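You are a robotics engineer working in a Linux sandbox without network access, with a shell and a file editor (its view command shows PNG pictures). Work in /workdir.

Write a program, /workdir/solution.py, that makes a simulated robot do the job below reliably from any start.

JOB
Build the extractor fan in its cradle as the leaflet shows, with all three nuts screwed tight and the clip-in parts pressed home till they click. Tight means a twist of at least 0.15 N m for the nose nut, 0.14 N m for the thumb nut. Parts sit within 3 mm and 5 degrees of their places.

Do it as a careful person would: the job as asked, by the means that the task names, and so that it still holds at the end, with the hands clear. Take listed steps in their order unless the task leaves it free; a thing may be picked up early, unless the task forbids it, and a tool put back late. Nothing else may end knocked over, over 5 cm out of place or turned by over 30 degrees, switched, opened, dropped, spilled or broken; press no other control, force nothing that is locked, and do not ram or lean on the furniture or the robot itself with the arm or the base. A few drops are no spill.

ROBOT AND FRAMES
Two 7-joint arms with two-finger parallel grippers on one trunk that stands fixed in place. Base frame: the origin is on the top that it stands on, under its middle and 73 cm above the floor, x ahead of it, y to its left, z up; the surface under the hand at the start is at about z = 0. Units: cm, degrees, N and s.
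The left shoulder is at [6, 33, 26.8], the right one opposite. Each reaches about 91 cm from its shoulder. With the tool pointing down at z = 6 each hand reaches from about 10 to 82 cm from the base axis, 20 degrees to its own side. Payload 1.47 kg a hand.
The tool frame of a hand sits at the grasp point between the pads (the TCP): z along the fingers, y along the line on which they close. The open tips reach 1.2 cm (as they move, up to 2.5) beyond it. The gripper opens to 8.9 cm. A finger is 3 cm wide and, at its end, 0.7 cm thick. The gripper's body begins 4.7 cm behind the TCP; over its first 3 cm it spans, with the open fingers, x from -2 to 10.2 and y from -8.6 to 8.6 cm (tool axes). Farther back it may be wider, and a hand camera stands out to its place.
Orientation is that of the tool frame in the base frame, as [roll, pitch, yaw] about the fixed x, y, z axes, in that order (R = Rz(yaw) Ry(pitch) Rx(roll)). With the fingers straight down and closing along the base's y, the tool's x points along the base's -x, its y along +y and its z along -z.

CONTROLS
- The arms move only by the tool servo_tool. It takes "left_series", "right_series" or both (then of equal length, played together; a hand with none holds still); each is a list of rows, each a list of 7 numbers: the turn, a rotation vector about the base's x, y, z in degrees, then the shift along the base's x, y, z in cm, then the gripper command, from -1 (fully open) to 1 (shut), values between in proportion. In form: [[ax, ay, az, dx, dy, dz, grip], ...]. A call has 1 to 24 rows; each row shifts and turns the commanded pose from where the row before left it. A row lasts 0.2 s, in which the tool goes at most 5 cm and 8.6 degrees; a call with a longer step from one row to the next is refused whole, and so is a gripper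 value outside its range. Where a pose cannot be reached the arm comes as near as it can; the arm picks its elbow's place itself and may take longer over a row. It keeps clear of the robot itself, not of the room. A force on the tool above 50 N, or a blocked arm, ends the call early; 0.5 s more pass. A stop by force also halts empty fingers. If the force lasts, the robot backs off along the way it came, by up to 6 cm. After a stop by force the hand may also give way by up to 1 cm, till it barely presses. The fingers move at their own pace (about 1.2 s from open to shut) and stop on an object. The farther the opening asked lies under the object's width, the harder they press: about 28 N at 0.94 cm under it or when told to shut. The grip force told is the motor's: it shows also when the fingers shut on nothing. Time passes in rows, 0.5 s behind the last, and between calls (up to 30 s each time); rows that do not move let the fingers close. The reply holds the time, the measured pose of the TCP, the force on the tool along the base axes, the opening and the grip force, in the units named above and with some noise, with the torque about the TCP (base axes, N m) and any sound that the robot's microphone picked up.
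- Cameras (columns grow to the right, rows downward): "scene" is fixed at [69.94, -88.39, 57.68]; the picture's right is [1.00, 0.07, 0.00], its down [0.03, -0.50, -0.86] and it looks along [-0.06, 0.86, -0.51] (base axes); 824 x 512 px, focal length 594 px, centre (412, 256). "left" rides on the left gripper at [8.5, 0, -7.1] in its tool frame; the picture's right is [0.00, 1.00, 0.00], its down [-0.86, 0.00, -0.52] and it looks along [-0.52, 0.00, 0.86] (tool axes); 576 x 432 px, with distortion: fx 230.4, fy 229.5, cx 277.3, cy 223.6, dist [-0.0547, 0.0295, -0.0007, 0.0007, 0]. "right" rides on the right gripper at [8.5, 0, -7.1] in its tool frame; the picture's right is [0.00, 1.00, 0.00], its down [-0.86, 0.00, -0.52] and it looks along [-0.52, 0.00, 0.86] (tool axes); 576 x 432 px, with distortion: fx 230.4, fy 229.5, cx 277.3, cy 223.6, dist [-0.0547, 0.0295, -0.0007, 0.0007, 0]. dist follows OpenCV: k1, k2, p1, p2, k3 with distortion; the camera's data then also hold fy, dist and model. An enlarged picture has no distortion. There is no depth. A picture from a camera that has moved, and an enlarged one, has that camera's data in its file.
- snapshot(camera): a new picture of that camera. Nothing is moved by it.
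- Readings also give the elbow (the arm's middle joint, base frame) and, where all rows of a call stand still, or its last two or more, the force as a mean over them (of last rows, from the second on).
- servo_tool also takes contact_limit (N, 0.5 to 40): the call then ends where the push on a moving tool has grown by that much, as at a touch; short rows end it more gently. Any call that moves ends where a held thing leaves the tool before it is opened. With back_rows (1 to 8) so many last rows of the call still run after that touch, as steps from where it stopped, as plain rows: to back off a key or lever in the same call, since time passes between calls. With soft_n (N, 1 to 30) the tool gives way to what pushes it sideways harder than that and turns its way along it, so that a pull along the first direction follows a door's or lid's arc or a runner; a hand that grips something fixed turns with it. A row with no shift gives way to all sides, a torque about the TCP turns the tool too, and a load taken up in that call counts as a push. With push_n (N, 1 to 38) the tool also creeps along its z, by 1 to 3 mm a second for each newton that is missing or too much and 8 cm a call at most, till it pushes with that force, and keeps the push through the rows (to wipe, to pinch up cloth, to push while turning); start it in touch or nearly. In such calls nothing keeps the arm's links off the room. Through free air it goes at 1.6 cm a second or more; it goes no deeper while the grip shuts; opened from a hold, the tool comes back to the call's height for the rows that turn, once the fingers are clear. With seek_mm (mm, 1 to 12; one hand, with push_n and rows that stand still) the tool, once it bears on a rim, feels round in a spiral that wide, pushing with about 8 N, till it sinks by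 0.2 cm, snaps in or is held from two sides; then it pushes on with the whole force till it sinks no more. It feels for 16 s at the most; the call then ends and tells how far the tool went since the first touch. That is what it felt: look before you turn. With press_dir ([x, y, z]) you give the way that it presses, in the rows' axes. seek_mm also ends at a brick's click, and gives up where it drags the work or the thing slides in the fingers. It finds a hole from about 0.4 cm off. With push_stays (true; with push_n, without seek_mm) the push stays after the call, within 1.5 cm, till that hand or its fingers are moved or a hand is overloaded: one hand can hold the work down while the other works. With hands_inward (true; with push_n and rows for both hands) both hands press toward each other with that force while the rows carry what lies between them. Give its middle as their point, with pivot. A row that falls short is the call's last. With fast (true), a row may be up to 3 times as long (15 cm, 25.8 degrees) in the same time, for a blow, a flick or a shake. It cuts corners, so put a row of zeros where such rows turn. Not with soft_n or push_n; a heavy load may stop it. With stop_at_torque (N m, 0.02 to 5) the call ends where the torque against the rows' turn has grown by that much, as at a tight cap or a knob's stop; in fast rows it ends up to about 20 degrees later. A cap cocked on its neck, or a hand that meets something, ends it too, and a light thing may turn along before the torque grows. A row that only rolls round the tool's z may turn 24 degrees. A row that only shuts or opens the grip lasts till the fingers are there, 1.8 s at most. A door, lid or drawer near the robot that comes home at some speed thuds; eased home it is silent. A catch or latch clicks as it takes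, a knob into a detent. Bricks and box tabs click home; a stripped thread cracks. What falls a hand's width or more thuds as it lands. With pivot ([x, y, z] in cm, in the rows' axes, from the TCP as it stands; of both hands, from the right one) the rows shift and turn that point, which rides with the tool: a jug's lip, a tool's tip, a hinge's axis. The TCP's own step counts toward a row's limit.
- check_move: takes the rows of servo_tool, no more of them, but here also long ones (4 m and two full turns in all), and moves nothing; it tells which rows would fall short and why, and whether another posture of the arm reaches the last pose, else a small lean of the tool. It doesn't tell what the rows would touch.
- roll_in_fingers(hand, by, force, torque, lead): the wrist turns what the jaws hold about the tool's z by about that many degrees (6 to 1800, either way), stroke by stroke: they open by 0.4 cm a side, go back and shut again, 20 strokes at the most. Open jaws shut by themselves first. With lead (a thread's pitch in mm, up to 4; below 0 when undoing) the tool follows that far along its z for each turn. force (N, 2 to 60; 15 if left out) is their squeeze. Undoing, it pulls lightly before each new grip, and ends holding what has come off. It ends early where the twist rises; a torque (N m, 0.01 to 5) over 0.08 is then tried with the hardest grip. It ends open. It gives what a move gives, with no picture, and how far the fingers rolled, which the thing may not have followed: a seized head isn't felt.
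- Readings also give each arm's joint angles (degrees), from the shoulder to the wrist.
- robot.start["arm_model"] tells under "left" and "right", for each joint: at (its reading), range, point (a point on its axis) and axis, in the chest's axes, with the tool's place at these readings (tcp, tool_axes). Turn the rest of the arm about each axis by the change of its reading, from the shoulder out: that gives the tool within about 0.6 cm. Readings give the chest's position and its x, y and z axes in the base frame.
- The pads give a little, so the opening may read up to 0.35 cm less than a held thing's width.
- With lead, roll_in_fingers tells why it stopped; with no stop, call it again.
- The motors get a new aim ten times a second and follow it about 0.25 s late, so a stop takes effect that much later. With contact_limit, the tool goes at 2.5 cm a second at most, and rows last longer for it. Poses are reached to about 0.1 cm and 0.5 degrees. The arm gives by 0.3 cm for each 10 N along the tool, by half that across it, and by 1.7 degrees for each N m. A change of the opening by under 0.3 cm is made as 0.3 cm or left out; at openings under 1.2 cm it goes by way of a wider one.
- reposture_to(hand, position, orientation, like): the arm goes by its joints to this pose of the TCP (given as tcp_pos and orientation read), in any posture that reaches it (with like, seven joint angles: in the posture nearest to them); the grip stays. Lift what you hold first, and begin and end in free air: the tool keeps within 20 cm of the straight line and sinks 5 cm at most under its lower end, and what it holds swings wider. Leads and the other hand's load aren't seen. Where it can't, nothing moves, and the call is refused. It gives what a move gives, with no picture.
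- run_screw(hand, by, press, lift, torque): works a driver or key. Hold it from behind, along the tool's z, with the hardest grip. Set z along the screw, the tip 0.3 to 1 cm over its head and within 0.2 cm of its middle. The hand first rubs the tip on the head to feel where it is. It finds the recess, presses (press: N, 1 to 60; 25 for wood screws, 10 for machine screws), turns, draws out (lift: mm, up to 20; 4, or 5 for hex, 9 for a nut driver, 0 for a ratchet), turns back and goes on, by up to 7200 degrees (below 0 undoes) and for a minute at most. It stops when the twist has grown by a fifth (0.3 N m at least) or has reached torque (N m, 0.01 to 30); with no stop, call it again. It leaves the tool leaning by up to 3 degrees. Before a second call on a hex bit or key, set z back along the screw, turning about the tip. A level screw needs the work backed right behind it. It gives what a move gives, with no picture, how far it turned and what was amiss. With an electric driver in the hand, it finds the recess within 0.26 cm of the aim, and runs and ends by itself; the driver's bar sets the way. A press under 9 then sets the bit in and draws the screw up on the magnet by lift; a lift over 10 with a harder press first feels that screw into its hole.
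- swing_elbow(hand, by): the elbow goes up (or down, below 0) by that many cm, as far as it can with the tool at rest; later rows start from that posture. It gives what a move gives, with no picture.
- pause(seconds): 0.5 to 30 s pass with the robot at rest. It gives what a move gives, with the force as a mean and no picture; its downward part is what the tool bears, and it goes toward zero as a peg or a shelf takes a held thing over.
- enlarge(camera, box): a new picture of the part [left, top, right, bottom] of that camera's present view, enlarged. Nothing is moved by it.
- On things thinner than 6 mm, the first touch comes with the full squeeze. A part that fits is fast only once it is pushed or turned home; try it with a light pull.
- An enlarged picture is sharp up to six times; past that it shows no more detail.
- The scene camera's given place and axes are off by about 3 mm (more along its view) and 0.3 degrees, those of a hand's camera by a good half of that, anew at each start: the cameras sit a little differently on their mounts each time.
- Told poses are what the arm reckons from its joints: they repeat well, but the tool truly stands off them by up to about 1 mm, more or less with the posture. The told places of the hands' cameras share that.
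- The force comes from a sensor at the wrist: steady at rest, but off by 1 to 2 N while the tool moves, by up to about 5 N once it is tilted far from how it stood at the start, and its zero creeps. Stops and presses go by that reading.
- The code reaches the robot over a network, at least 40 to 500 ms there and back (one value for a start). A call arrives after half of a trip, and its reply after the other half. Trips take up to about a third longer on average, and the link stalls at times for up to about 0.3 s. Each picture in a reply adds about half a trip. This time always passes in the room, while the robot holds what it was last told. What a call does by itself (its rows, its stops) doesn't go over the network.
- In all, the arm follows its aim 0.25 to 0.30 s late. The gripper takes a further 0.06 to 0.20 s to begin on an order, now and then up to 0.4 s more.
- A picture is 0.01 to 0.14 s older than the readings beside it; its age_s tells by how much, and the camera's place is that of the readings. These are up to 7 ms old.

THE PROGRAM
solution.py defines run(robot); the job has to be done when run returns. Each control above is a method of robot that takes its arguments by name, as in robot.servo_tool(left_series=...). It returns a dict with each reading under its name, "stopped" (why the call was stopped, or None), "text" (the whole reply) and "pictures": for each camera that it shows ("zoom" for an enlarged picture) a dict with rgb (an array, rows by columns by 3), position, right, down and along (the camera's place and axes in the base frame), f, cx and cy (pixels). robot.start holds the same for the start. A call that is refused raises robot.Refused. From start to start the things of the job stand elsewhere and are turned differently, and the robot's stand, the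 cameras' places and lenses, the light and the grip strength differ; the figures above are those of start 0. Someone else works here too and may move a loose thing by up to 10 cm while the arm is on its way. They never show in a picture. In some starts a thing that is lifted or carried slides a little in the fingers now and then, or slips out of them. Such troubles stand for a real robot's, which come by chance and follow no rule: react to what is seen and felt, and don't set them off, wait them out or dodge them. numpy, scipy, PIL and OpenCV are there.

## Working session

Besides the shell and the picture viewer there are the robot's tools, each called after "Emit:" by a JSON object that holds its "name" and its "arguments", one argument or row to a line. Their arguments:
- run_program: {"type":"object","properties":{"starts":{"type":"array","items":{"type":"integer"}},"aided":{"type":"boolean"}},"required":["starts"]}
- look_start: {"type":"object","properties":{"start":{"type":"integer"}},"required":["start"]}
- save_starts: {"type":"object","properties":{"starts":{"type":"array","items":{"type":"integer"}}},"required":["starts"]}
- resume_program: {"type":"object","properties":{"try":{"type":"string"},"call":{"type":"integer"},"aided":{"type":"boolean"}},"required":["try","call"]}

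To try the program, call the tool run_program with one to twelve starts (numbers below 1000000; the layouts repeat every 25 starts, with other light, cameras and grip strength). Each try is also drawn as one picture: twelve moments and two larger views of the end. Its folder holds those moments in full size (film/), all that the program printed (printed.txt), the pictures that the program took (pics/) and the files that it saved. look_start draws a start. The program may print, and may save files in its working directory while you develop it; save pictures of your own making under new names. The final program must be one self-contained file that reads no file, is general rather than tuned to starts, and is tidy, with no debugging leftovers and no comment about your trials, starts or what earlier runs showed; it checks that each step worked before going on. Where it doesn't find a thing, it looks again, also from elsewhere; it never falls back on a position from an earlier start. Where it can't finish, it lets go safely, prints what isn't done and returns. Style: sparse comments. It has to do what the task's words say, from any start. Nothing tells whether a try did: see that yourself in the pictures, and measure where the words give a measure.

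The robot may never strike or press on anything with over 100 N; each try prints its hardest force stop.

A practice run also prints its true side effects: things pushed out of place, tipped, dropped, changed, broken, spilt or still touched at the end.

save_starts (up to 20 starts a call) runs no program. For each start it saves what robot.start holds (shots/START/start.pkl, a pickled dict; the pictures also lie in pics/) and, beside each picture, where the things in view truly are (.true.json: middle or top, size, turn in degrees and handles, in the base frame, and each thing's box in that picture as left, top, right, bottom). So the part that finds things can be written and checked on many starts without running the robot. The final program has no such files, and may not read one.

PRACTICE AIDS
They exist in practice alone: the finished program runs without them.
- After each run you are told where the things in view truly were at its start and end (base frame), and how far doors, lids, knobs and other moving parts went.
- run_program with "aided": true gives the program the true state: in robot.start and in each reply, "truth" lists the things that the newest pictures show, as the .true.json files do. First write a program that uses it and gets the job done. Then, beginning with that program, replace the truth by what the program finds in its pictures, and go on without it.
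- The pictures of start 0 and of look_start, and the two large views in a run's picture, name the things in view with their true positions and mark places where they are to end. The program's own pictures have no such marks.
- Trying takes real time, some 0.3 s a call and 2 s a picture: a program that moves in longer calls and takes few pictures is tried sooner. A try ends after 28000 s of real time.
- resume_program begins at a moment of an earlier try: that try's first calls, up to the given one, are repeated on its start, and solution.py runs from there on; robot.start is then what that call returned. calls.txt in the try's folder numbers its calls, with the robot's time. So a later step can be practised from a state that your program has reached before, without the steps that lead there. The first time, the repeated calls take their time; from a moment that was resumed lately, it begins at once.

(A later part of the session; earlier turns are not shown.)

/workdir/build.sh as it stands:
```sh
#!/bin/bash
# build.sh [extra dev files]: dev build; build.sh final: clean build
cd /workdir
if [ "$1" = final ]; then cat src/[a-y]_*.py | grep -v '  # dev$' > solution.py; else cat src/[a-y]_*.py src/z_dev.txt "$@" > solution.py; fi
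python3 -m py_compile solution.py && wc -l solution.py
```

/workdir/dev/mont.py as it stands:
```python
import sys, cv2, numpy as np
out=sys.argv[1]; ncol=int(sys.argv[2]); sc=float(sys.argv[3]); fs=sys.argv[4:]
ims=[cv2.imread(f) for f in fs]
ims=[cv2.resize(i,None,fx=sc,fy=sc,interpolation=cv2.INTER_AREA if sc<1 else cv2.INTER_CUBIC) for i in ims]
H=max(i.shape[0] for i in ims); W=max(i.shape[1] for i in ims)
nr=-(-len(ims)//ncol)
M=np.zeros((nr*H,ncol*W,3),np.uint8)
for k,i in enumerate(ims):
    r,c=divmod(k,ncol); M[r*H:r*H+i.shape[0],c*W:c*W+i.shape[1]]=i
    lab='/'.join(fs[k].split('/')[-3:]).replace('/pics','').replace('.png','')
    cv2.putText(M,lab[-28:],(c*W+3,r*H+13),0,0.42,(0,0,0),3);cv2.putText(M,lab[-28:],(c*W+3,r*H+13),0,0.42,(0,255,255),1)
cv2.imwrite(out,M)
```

```bash
cd /workdir && cat src/e_arm.py; tail -40 runs/050_start101/log.txt | cut -c1-200 | head -5; grep -n "step 14" -A14 runs/050_start101/log.txt | cut -c1-200
```

```text
# ---------------------------------------------------------------- the arms

class Trouble(Exception):
    """A step didn't go as expected; the job looks again and tries anew."""


class Link:
    """The robot, its latest readings, and a count of the parts that it has heard click in and not pop out."""

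    def __init__(self, robot):
        self.robot, self.reply, self.clicks = robot, robot.start, 0

    def call(self, name, **arguments):
        try:
            self.reply = {**self.reply, **getattr(self.robot, name)(**arguments)}
        except self.robot.Refused as reason:
            raise Trouble(f'{name} was refused: {reason}') from None
        heard = [line for line in self.reply['text'].splitlines() if line.startswith('heard')]
        self.clicks += any('snap' in line or 'click' in line for line in heard) - any('pop' in line for line in heard)
        note_call(name, arguments, self.reply, heard)  # dev
        return self.reply


def tip_reach(gap):
    return np.sqrt(5.5 ** 2 - (gap / 2 - 0.93) ** 2) - 3.03


def fingers(gap):
    g, tip = gap / 2, tip_reach(gap)
    return Blocks.spanning((-1.55, 1.55, g, g + 0.65, tip - 3.9, tip), (-0.8, 0.8, g, g + 1.15, tip - 3.9, tip - 1.3),
                           (-1.55, 1.55, g, g + 1.6, tip - 5.3, tip - 3.9),
                           (-1.5, 1.5, g, g + 3.4, tip - 8, tip - 5.3)).around(0, 180)


PALM = Blocks.spanning((-2.3, 2.3, -5.5, 5.5, -8, -4.5), (-4.2, 4.2, -5.5, 5.5, -18, -7.5), (-8, -4, -4, 4, -16, -8.6),
                       (2, 11.2, -3.2, 3.2, -11, -5.1), (-5.5, 5.5, -5.5, 5.5, -30, -18))
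STILL = np.zeros(6)


class Arm:
    def __init__(self, link, side):
        self.link, self.side, self.sign = link, side, 1 if side == 'left' else -1
        start = link.robot.start
        model, chest = start['arm_model'][side], np.array(start['chest position'])
        self.home, self.axes = np.array(model['at']), unit(np.array(model['axis']))
        self.pivots = np.array(model['point']) + chest
        self.zero = Pose(model['tcp'] + chest, Rotation.from_matrix(np.transpose(model['tool_axes'])).as_matrix())
        self.shoulder = self.pivots[0]
        self.offset, self.skew, self.unloaded = np.zeros(3), Pose(), np.zeros(3)
        self.lens = View(start['pictures'][side])
        self.mount = self.pose.inv() * self.lens.cam
        self.command, self.clutter, self.solved = -1.0, Blocks(), {}
        self.held = self.grasp = None
        self.aim = self.pose.p

    def read(self, key):
        return np.array(self.link.reply[f'{self.side}_{key}'], float)

    @property
    def pose(self):
        R = Rotation.from_euler('xyz', self.read('orientation'), degrees=True).as_matrix()
        return Pose(self.read('tcp_pos') + self.offset, R)

    @property
    def gap(self):
        return float(self.read('finger_gap'))

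    @property
    def force(self):
        return self.read('ft_force') - self.unloaded

    def tare(self):
        self.unloaded, self.aim = self.read('ft_force'), self.pose.p

    def relax(self):
        """Takes back what the arm has given way by since the tare."""
        self.shift(self.pose.p - self.aim, 0.6)

    @property
    def holds(self):
        return abs(self.gap + 0.1 - self.grasp.width) < 0.35

    @property
    def carried(self):
        """The pose of the part in the jaws."""
        return self.pose * self.grasp.hold.inv()

    def forward(self, q):
        """The tool's pose, and each joint's place and axis."""
        R, p, pivots, axes = EYE, 0, [], []
        for pivot, axis, spin in zip(self.pivots, self.axes,
                                     Rotation.from_rotvec(self.axes * np.radians(q - self.home)[:, None]).as_matrix()):
            pivots.append(R @ pivot + p)
            axes.append(R @ axis)
            R = R @ spin
            p = pivots[-1] - R @ pivot
        return Pose(p, R) * self.zero, np.array(pivots), np.array(axes)

    def solve(self, pose):
        """Joint angles with the elbow up, or None where the pose is not within easy reach."""
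        key = np.round(np.r_[pose.p, 20 * pose.R.ravel()], 1).tobytes()
        if key not in self.solved:
            found = []
            for swivel in (0, -15, -30):
                if found and found[-1][1] > 2.4 or (q := self.posture(pose, swivel)) is None:
                    break
                found.append((q, self.shoulder_room(q)))
            q, room = best(found)
            self.solved[key] = q if room > 1.7 else None
        return self.solved[key]

    def posture(self, pose, swivel):
        wrist = pose([0, 0, -24.5]) - self.shoulder
        if length(wrist) > 73 or wrist[0] < 6:
            return None
        bearing = -self.sign * np.degrees(np.arctan2(wrist[1], wrist[0]))
        q = np.array([bearing, 15, swivel, 95, 0, 70, wrap(bearing - 180 + self.sign * Pose(R=pose.R @ DOWN).yaw)])
        free = [0, 1, 3, 4, 5, 6]
        for _ in range(16):
            now, pivots, axes = self.forward(q)
            error = now.step_to(pose) / [30, 30, 30, 1, 1, 1]
            if np.abs(error).max() < 1e-3:
                q[6] = wrap(q[6])
                easy = 34 < q[3] < 167 and abs(q[4]) < 110 and 15 < q[5] < 160 and abs(q[6]) < 150 and abs(q[1]) < 100
                return q if easy else None
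            J = np.c_[np.cross(axes, now.p - pivots) / 30, axes].T[:, free]
            step = np.degrees(np.linalg.solve(J.T @ J + 1e-3 * np.eye(6), J.T @ error))
            q[free] += step * min(1, 25 / np.abs(step).max())
        return None

    def mind(self, clutter):
        self.clutter, self.solved = clutter, {}

    def shoulder_room(self, q):
        """How far the upper arm, which bulges inward at the shoulder, stays from the clutter."""
        _, pivots, axes = self.forward(q)
        along, inward = unit(pivots[2] - pivots[1]), -self.sign * axes[1]
        core = [pivots[1] + a * along + b * inward for a, b in product(range(0, 17, 2), (0, 4.5, 8.5))]
        return self.clutter.distance(np.array(core)).min(initial=99) - 4.5

    def forearm(self, q):
        elbow, wrist = self.forward(q)[1][3:5]
        along = unit(wrist - elbow)
        across = unit(np.cross(along, Z))
        half = [length(wrist - elbow) / 2 + 5, 6, 6]
        return Blocks((elbow + wrist) / 2, half, [along, across, np.cross(along, across)])

    def servo(self, rows, **options):
        """Plays rows of (turn, shift); tells whether they ran to their end."""
        rows = [[float(v) for v in row] + [self.command] for row in rows]
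        for i in range(0, len(rows), 24):
            if self.link.call('servo_tool', **{f'{self.side}_series': rows[i:i + 24]}, **options)['stopped']:
                self.aim = self.pose.p
                return False
        self.aim = self.pose.p if 'push_n' in options else self.aim + np.sum(rows, 0)[3:6]
        return True

    def move(self, pose, step=3.0, **options):
        shift, rotation = pose.p - self.pose.p, np.degrees(turn_between(self.pose.R, pose.R))
        n = int(np.ceil(max(length(shift) / step, length(rotation) / 7, 1e-6)))
        return self.servo([np.r_[rotation, shift] / n] * n, **options)

    def shift(self, by, step=3.0, **options):
        return self.move(self.pose.shifted(by), step, **options)

    def withdraw(self, pose):
        """Backs out of a contact, which the robot may take for a loss of what it held and stop at."""
        any(self.move(pose, 1.5) for _ in range(3))

    def settle(self, pose):
        for _ in range(5):
            error = self.pose.step_to(pose)
            if length(error[:2]) < 0.035 and abs(error[2]) < 0.08 and np.degrees(length(error[3:])) < 0.3:
                return
            self.move(pose, contact_limit=8)

    def swing(self, pose, q, splits=3):
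        """Goes straight by the joints. Where that strays far from the tool's straight line, the robot would choose a
        way of its own, blind to the room; such a move is made in legs."""
        way = np.linspace(self.read('joint angles'), q, 9)
        path = np.array([self.forward(k)[0].p for k in way])
        stray, dip = length(path - np.linspace(path[0], path[-1], 9)).max(), path[[0, -1], 2].min() - path[:, 2].min()
        if stray < 15 and dip < 3 or not splits:
            angles = Rotation.from_matrix(pose.R).as_euler('xyz', degrees=True)
            try:
                return not self.link.call('reposture_to', hand=self.side, position=(pose.p - self.offset).tolist(),
                                          orientation=angles.tolist(), like=q.tolist())['stopped']
            except Trouble:
                note('refused', show(pose), round(stray), round(dip), sys.exc_info()[1])  # dev
                if not splits:
                    raise
        return self.swing(self.forward(way[4])[0], way[4], splits - 1) and self.swing(pose, q, splits - 1)

    def set_gap(self, gap):
        self.command = float(np.clip(1 - gap / 4.44, -1, 1))
        self.servo([STILL])

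    def look(self, points, margin=0.5):
        """An enlarged picture that holds these points."""
        self.lens.cam, size = self.pose * self.mount, self.lens.size
        points = np.atleast_2d(points)
        uv = self.lens.project(points)
        pad = margin * self.lens.f[0] / max(self.lens.cam.local(points)[:, 2].min(), 5)
        low, high = np.clip(uv.min(0) - pad, 0, size), np.clip(uv.max(0) + pad, 0, size)
        half = size / 2 * np.clip(((high - low) / size).max(), 1 / 6, 1)
        middle = np.clip((low + high) / 2, half, size - half)
        frame = [int(round(v)) for v in np.r_[middle - half, middle + half]]
        picture = self.link.call('enlarge', camera=self.side, box=frame)['pictures']['zoom']
        view = View(picture, (fingers(self.gap) + PALM[:1]).at(self.pose))
        view.cam = (view.cam * self.skew).shifted(self.offset)
        return view

    def viewpoints(self, target, eye):
        """Tool poses that put the camera at the eye with the target in free view, the most upright first."""
        sight, poses = unit(target - eye), []
        for yaw, slant in product(range(0, 360, 20), (12, 25)):
            y = unit(np.cross(sight, turn(Z, yaw) @ X))
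            z = turn(y, slant) @ sight
            R = np.c_[np.cross(y, z), y, z]
            cost = angle(z, -Z) + slant + 12 * abs(y[0]) + 0.06 * abs(wrap(yaw))
            poses.append((cost, Pose(eye - R @ self.mount.p, R)))
        return [pose for _, pose in sorted(poses, key=lambda c: c[0])]
    stopped: reposture_to stopped (left hand): the held thing left the tool; the commanded pose is now the measured one
TROUBLE the left arm was stopped on its way
found slat  0.84 [54.24 -5.06  9.08] [-38.4  38.  129. ]
  confirm slat 0.76 0.0 [53.42 -6.81  8.25] [-40.5  38.  127.2] [-0.82 -1.75 -0.83]
TROUBLE the slat is not where it was
375:== step 14 slat call 1064 t=1938
376-t=1938 slat left slack 0.3 lean 0 -> None
377-  confirm slat 0.95 1.0 [53.38 27.49  1.19] [ 0.  -0.  -0.2] [0.03 0.02 0.03]
378-  took slat left 0.92 0.9
379-    stopped: reposture_to stopped (left hand): the held thing left the tool; the commanded pose is now the measured one
380-TROUBLE the left arm was stopped on its way
381-found slat  0.84 [54.24 -5.06  9.08] [-38.4  38.  129. ]
382-  confirm slat 0.76 0.0 [53.42 -6.81  8.25] [-40.5  38.  127.2] [-0.82 -1.75 -0.83]
383-TROUBLE the slat is not where it was
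384-found slat  0.76 [54.4  -4.79  9.41] [-40.3  38.1 127.3]
385-  confirm slat 0.86 1.0 [54.38 -4.81  9.56] [-40.4  38.1 127.2] [-0.02 -0.02  0.15]
386-TROUBLE no hand gets at the slat
387-found slat  0.26 [ 46.84 -63.06   0.45] [  98.9   90.  -162.6]
388-found slat on fan 0.6 [49.51 -7.41 11.6 ] [ -0.8   1.3 179.7]
389-found slat  0.25 [79.48  2.37  6.49] [90.   0.  27.7]
```

```bash
cd /workdir && echo '{"resume": "/workdir/runs/050_start101/ck14.pkl"}' > dev/cfg.json && ./build.sh
```

```text
2120 solution.py
```

Emit:
{"name": "resume_program", "arguments": {
  "try": "050_start101",
  "call": 1076
}}

```text
start 101: the program ran to its end; ended at 2363 s after 243 calls; force stops 1, the hardest at 136 N; side effects: none; picture: runs/051_start101/film.png
truly, at the start (base frame, cm): fan motor middle [72.3, -6.0, 4.0], turned 29.0 degrees; impeller middle [35.5, 26.0, 2.2], turned 165.0 degrees; front frame middle [49.1, -31.8, 3.4], turned 87.0 degrees; motor hood middle [54.3, 14.2, 2.2], turned -11.0 degrees; nose nut middle [70.7, 15.5, 1.0], turned -64.0 degrees; terminal block middle [42.0, -44.0, 2.0], turned -72.0 degrees; capacitor middle [38.7, -17.6, 2.1], turned -86.0 degrees; timer module middle [55.8, -19.8, 1.8], turned -58.0 degrees; wiring cover middle [65.4, -40.1, 3.0], turned 66.0 degrees; pilot lens middle [36.3, -33.9, 0.8], turned -63.0 degrees; thumb nut middle [63.3, 12.0, 2.1], turned 90.0 degrees; thumb nut middle [63.3, 17.2, 2.1], turned 90.0 degrees; grille slat middle [62.3, 27.5, 2.0], turned 90.0 degrees; grille slat middle [56.0, 24.6, 1.7], turned 91.0 degrees; grille slat middle [53.3, 27.5, 2.0], turned 90.0 degrees; grille slat middle [48.8, 27.5, 2.0], turned 90.0 degrees
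truly, at the end (base frame, cm): fan motor middle [55.3, -7.5, 5.6], turned -90.0 degrees; impeller middle [55.4, -7.5, 6.9], turned 119.0 degrees; front frame middle [55.4, -7.5, 9.3], turned 90.0 degrees; motor hood middle [55.3, -7.5, 4.3], turned 180.0 degrees; nose nut middle [55.3, -7.5, 9.2], turned -119.0 degrees; capacitor middle [44.7, -7.5, 8.6], turned 20.0 degrees; wiring cover middle [44.7, -7.5, 8.9], turned -90.0 degrees; pilot lens middle [36.3, -33.9, 0.8], turned -63.0 degrees; thumb nut middle [48.6, 10.5, 2.1], turned 95.0 degrees; thumb nut middle [48.4, -0.6, 12.4], turned 48.0 degrees; grille slat middle [48.2, -26.6, 2.0], turned -151.0 degrees; grille slat middle [56.0, 24.6, 1.7], turned 91.0 degrees; grille slat middle [55.4, -7.5, 11.6], turned -90.0 degrees; grille slat middle [58.1, 5.8, 1.7], turned -24.0 degrees; grille slat middle [60.4, -7.5, 11.6], turned -90.0 degrees; small yellow t-shirt middle [24.3, -47.9, 2.8], its own corners (two of the hem, then the upper outer ends) [[30.6, -49.7, 0.2], [27.7, -41.0, 0.2], [24.7, -38.3, 0.1], [28.7, -56.1, 0.1]], the middle of its top edge [14.3, -45.8, 0.2], 20% lying open
Stopped: the slat does not go in. Not fitted: slat, slat, slat
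While letting go: the right arm was stopped on its way.
```

```bash
cd /workdir && cat runs/051_start101/log.txt | cut -c1-220; ls runs/051_start101 runs/051_start101/film
```

```text
== step 14 slat call 1065 t=1945
t=1945 slat left slack 0.3 lean 0 -> None
  confirm slat 0.0 0.25 [53.26 28.69  1.2 ] [ 0.  -0.   0.1] [-0.1   1.22  0.03]
TROUBLE the slat is not where it was
found slat  0.82 [57.78  5.08  1.66] [-96.6  90.  -30.7]
t=1996 slat left slack 0.6 lean 0 -> None
  confirm slat 0.95 1.0 [62.36 27.5   1.19] [ 0.  -0.  -0.2] [ 0.    0.05 -0.  ]
  took slat left 0.92 0.9
    stopped: servo_tool stopped in row 2 (left hand): the held thing left the tool; the commanded pose is now the measured one
TROUBLE the left arm was stopped on its way
found slat  0.85 [55.27 -7.48 12.18] [-2.6 -2.1 -1.1]
t=2033 slat right slack 0.6 lean 3 -> None
  confirm slat 0.87 1.0 [55.28 -7.5  12.34] [-0.5 -2.4 -1.3] [ 0.01 -0.03  0.16]
  took slat right 0.92 0.9
  hold 0.78 [-0.   -0.06 -0.  ] [ 0.  -0.   0.4] | slid 0.85 [-0.   -0.07  0.09] [-0.1 -0.8  0.4]
  base 0.91 [0.12 0.08 0.01] [-0.07  0.   -0.62]
    ['heard: snap']
TROUBLE the slat does not go in
  hold 0.86 [-0.    0.09 -0.  ] [-0.  -0.1 -0.1] | slid 0.76 [0.   0.07 0.56] [ 0.1  0.6 -0.1]
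  down [ 0.09 -0.03 -0.16]
  confirm slat 0.95 1.0 [ 48.45 -26.46   1.19] [  0.   -0.  -60.8] [ 0.17  0.06 -0.  ]
t=2084 slat right slack 0.6 lean 0 -> None
  confirm slat 0.94 1.0 [ 48.42 -26.47   1.19] [  0.   -0.  -60.8] [-0.02 -0.01 -0.  ]
  took slat right 0.92 0.9
  hold 0.85 [-0.    0.01 -0.  ] [-0.   0.   0.4] | slid 0.88 [-0.   -0.   -0.01] [-0.   0.1  0.5]
  base 0.91 [0.15 0.09 0.01] [-0.09 -0.01 -0.63]
TROUBLE the slat does not go in
  hold 0.84 [0.   0.06 0.  ] [-0. -0. -0.] | slid 0.9 [0.   0.05 0.19] [-0.  -0.3 -0. ]
  down [0.07 0.01 0.11]
  confirm slat 0.94 1.0 [ 48.26 -26.44   1.19] [  0.   -0.  -60.5] [ 0.01  0.05 -0.  ]
t=2123 slat right slack 0.6 lean 0 -> None
  confirm slat 0.95 1.0 [ 48.25 -26.46   1.19] [  0.   -0.  -60.5] [-0.01 -0.02 -0.  ]
  took slat right 0.92 0.9
  hold 0.89 [-0.    0.01  0.  ] [0.  0.1 0.5] | slid 0.9 [-0.    0.01 -0.05] [0.1 0.6 0.5]
  base 0.91 [0.13 0.08 0.01] [-0.08 -0.   -0.63]
TROUBLE the slat does not go in
  hold 0.85 [ 0. -0.  0.] [-0.   0.  -0.1] | slid 0.9 [-0.   -0.    0.09] [-0.1  0.3 -0.1]
  down [-0.04  0.01  0.09]
  confirm slat 0.95 1.0 [ 48.15 -26.56   1.19] [  0.   -0.  -61.1] [-0.   -0.06 -0.  ]
t=2164 slat right slack 0.6 lean 0 -> None
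  confirm slat 0.94 1.0 [ 48.16 -26.53   1.19] [  0.   -0.  -61.1] [0.   0.03 0.  ]
  took slat right 0.88 0.9
  hold 0.88 [-0.    0.03 -0.  ] [-0.  -0.1  0.4] | slid 0.89 [-0.    0.03 -0.13] [-0.   0.9  0.5]
  base 0.91 [0.16 0.08 0.01] [-0.09 -0.02 -0.61]
TROUBLE the slat does not go in
  hold 0.89 [ 0.   -0.03  0.  ] [-0.   0.1  0. ] | slid 0.89 [-0.   -0.04  0.04] [-0.1 -0.2  0. ]
  down [ 0.03 -0.04 -0.04]
  confirm slat 0.95 1.0 [ 48.23 -26.59   1.19] [  0.   -0.  -60.5] [ 0.01 -0.06 -0.  ]
t=2205 slat right slack 0.6 lean 0 -> None
  confirm slat 0.94 1.0 [ 48.25 -26.58   1.19] [  0.   -0.  -60.6] [ 0.02  0.   -0.  ]
  took slat right 0.92 0.9
  hold 0.88 [-0.   -0.01 -0.  ] [-0.  -0.1  0.4] | slid 0.89 [-0.   -0.01 -0.12] [0.  0.7 0.5]
  base 0.91 [0.13 0.09 0.01] [-0.1  -0.01 -0.62]
TROUBLE the slat does not go in
  hold 0.9 [-0.    0.06 -0.  ] [-0.  0. -0.] | slid 0.9 [-0.    0.06 -0.01] [-0.   0.1 -0. ]
  down [ 0.07  0.01 -0.  ]
  confirm slat 0.95 1.0 [ 48.17 -26.52   1.19] [  0.   -0.  -60.9] [-0.1  -0.02 -0.  ]
t=2246 slat right slack 0.6 lean 0 -> None
  confirm slat 0.95 1.0 [ 48.17 -26.53   1.19] [  0.   -0.  -60.9] [-0.   -0.01 -0.  ]
  took slat right 0.92 0.9
  hold 0.81 [0.   0.04 0.  ] [-0.  -0.1  0.1] | slid 0.91 [0.   0.01 0.27] [0.  0.1 0.4]
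  base 0.9 [0.13 0.1  0.  ] [-0.1  -0.02 -0.6 ]
TROUBLE the slat does not go in
  hold 0.88 [0.   0.01 0.  ] [-0.   0.1 -0. ] | slid 0.91 [0.   0.01 0.16] [-0.  -0.7 -0.1]
  down [-0.04 -0.01  0.07]
  confirm slat 0.94 1.0 [ 48.19 -26.52   1.19] [  0.   -0.  -60.8] [ 0.02 -0.01 -0.  ]
t=2285 slat right slack 0.6 lean 0 -> None
  confirm slat 0.94 1.0 [ 48.19 -26.52   1.19] [  0.   -0.  -60.8] [-0. -0. -0.]
  took slat right 0.92 0.9
  hold 0.87 [-0.    0.03 -0.  ] [-0.  -0.1  0.5] | slid 0.89 [-0.    0.04 -0.08] [-0.   0.5  0.5]
  base 0.89 [0.16 0.1  0.03] [-0.08 -0.01 -0.6 ]
TROUBLE the slat does not go in
  hold 0.83 [0.   0.03 0.  ] [-0.  -0.1 -0.1] | slid 0.9 [-0.    0.03  0.17] [-0.   0.1 -0. ]
  down [ 0.05 -0.03  0.17]
  confirm slat 0.95 1.0 [ 48.21 -26.53   1.19] [  0.   -0.  -60.8] [-0.02 -0.   -0.  ]
t=2326 slat right slack 0.6 lean 0 -> None
  confirm slat 0.94 1.0 [ 48.24 -26.5    1.19] [  0.   -0.  -60.8] [ 0.03  0.03 -0.  ]
  took slat right 0.88 0.9
  hold 0.87 [-0.   -0.01 -0.  ] [-0.  -0.1  0.4] | slid 0.89 [-0.   -0.01 -0.22] [0.  1.3 0.5]
  base 0.89 [0.16 0.08 0.03] [-0.07 -0.03 -0.59]
    stopped: servo_tool stopped in row 4 (right hand): the held thing left the tool; the commanded pose is now the measured one
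    ['heard: thud']
runs/051_start101:
calls.txt
ck14.pkl
film
film.png
k001_hold_slat.jpg
k002_base_frame.jpg
k003_hold_slat.jpg
k004_hold_slat.jpg
k005_base_frame.jpg
k006_hold_slat.jpg
k007_hold_slat.jpg
k008_base_frame.jpg
k009_hold_slat.jpg
k010_hold_slat.jpg
k011_base_frame.jpg
k012_hold_slat.jpg
k013_hold_slat.jpg
k014_base_frame.jpg
k015_hold_slat.jpg
k016_hold_slat.jpg
k017_base_frame.jpg
k018_hold_slat.jpg
k019_hold_slat.jpg
k020_base_frame.jpg
k021_hold_slat.jpg
k022_hold_slat.jpg
k023_base_frame.jpg
log.txt
pics
printed.txt
solution.py

runs/051_start101/film:
00_0s.png
01_49s.png
02_135s.png
03_234s.png
04_365s.png
05_559s.png
06_809s.png
07_998s.png
08_1233s.png
09_1615s.png
10_1993s.png
11_2363s.png
```

View /workdir/runs/051_start101/film.png

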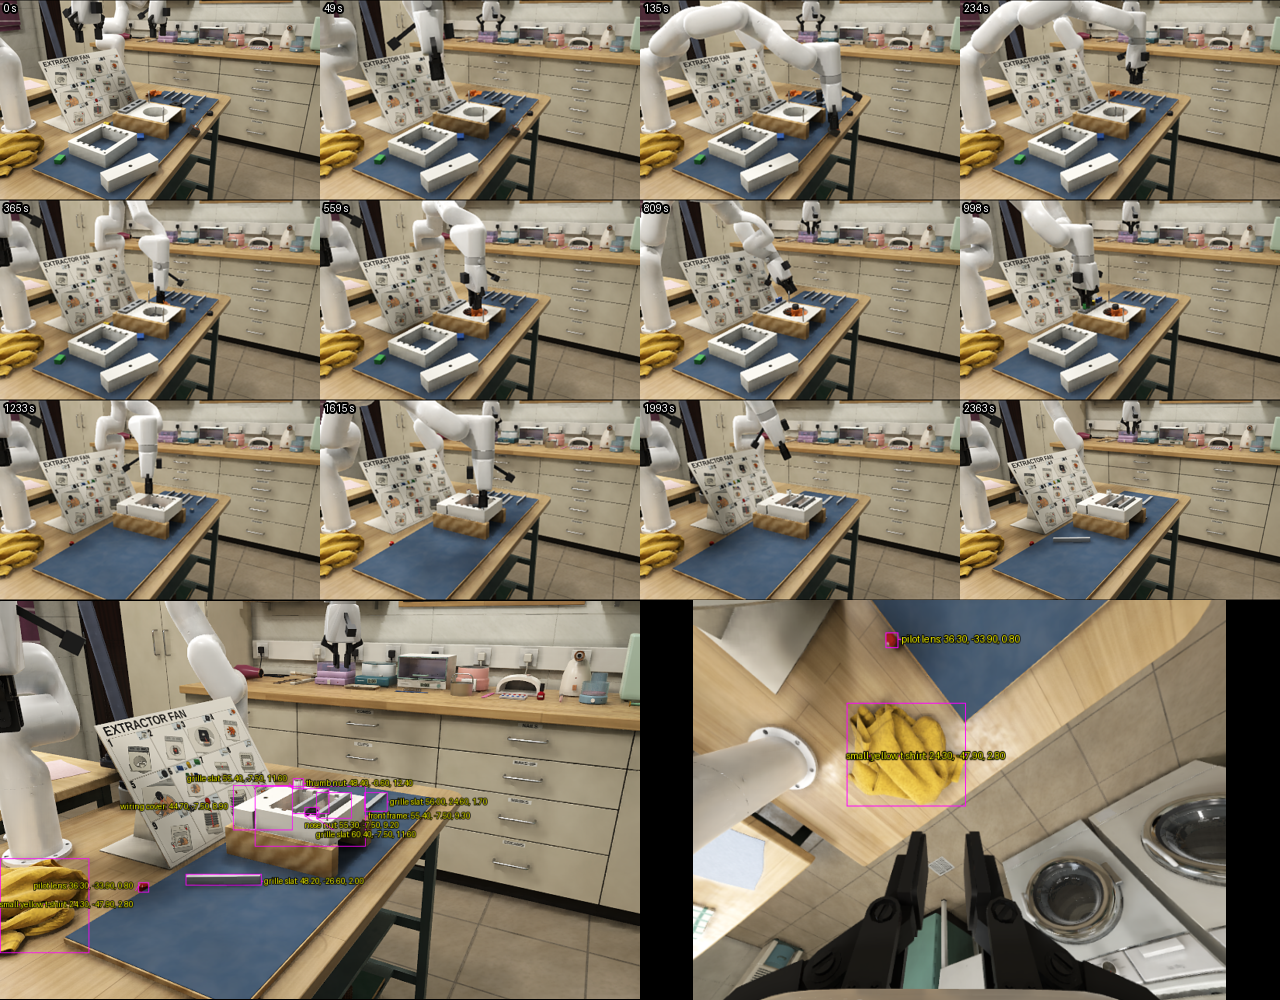

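```bash
cd /workdir/runs/051_start101 && cat printed.txt | cut -c1-250 | tail; wc -l calls.txt; grep -v -E "^[0-9]+ [0-9.]+ s [a-z_]+$" calls.txt | head -20; echo; for n in 100 300 500 700 800 900 1000 1076; do sed -n ${n}p calls.txt; sed -n ${n}p ../050_start101/calls.txt; done; tail -22 calls.txt; grep -n "== step\|stopped" ../050_start101/log.txt | cut -c1-170 | head -50; cd /workdir; python3 dev/mont.py /tmp/m1.png 3 0.75 runs/051_start101/k001_hold_slat.jpg runs/051_start101/k002_base_frame.jpg runs/051_start101/k005_base_frame.jpg runs/051_start101/film/09_1615s.png runs/051_start101/film/10_1993s.png runs/051_start101/film/11_2363s.png
```

```text
Stopped: the slat does not go in. Not fitted: slat, slat, slat
While letting go: the right arm was stopped on its way.
1319 calls.txt

100 217.0 s reposture_to
100 217.0 s reposture_to
300 557.5 s servo_tool
300 557.5 s servo_tool
500 929.9 s reposture_to
500 931.2 s reposture_to
700 1263.9 s servo_tool
700 1268.7 s servo_tool
800 1486.0 s enlarge
800 1493.6 s enlarge
900 1660.8 s servo_tool
900 1669.7 s servo_tool
1000 1815.9 s servo_tool
1000 1833.8 s servo_tool
1076 1943.6 s servo_tool
1076 1961.8 s servo_tool
1298 2329.4 s enlarge
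1299 2332.2 s servo_tool
1300 2334.1 s servo_tool
1301 2335.7 s servo_tool
1302 2338.2 s servo_tool
1303 2339.8 s servo_tool
1304 2341.8 s reposture_to
1305 2342.8 s servo_tool
1306 2345.1 s servo_tool
1307 2345.4 s enlarge
1308 2345.9 s enlarge
1309 2347.4 s servo_tool
1310 2348.7 s servo_tool
1311 2349.7 s servo_tool
1312 2350.8 s servo_tool
1313 2352.1 s servo_tool
1314 2353.9 s reposture_to
1315 2355.6 s servo_tool
1316 2356.6 s servo_tool
1317 2358.2 s servo_tool
1318 2360.2 s servo_tool
1319 2362.4 s reposture_to
18:== step 0 motor call 43 t=87
33:== step 1 hood call 97 t=210
38:    stopped: reposture_to stopped (right hand): the held thing left the tool; the commanded pose is now the measured one
40:TROUBLE the right arm was stopped on its way
56:== step 2 impeller call 147 t=299
71:== step 3 nose nut call 195 t=392
96:    stopped: roll_in_fingers the twist at the wrist rose to the torque asked for
99:== step 4 timer module call 328 t=613
133:== step 5 capacitor call 399 t=742
176:== step 6 terminal block call 486 t=904
219:== step 7 wiring cover call 563 t=1031
238:== step 8 front frame call 596 t=1091
247:== step 9 thumb nut call 619 t=1133
265:    stopped: roll_in_fingers the twist at the wrist rose to the torque asked for
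268:== step 10 thumb nut call 725 t=1317
278:    stopped: servo_tool stopped in row 4 (right hand): the held thing left the tool; the commanded pose is now the measured one
279:TROUBLE the right arm was stopped on its way
318:    stopped: roll_in_fingers the twist at the wrist rose to the torque asked for
321:== step 11 pilot lens call 952 t=1759
334:    stopped: servo_tool stopped in row 4 (right hand): the held thing left the tool; the commanded pose is now the measured one
349:== step 12 slat call 1007 t=1843
364:== step 13 slat call 1038 t=1897
375:== step 14 slat call 1064 t=1938
379:    stopped: reposture_to stopped (left hand): the held thing left the tool; the commanded pose is now the measured one
380:TROUBLE the left arm was stopped on its way
```

View /tmp/m1.png

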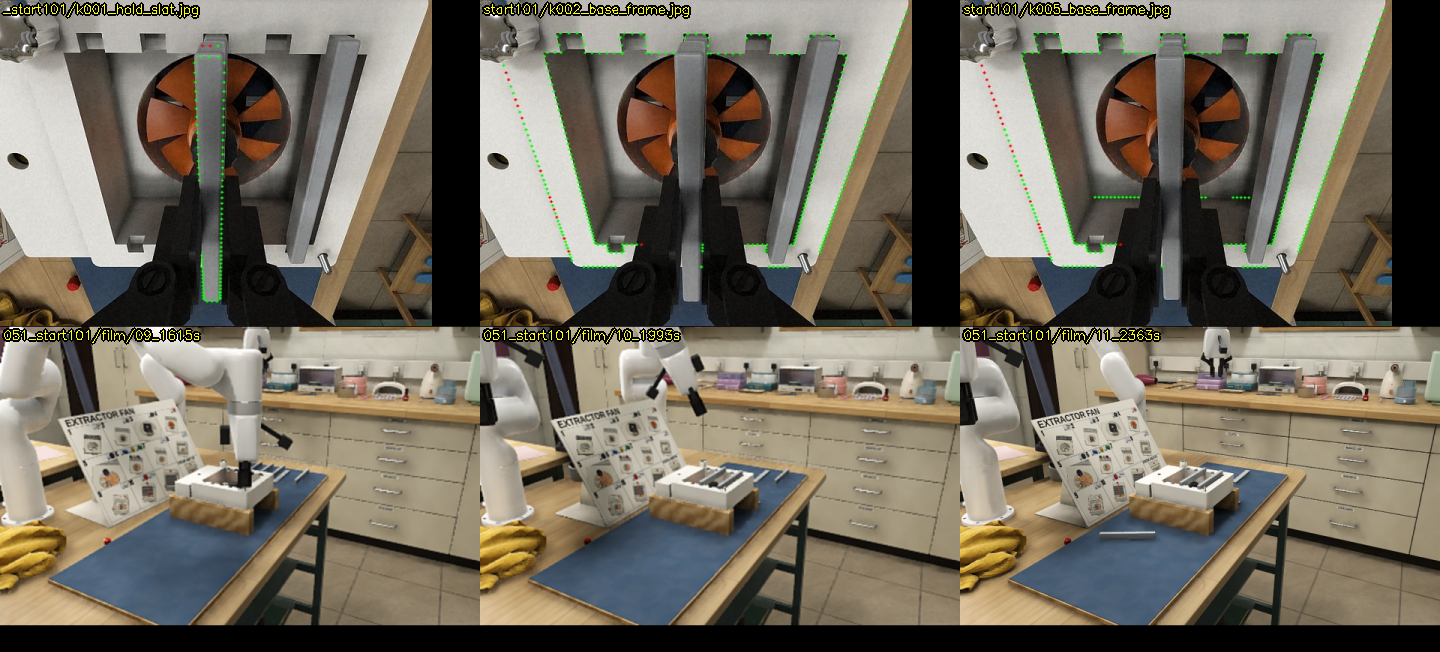

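```bash
cd /workdir && sed -i 's/k = RNG.uniform(0.15, 1.0)/k = RNG.uniform(CFG.get("k0", 0.15), 1.0)/' dev/drop.txt && echo '{"only":[0,1,2,8,12,13,14,15,16], "p0":0, "p":{"slat":0.75}, "tries":8, "k0":0.6}' > dev/cfg.json && ./build.sh dev/drop.txt
```

```text
2152 solution.py
```

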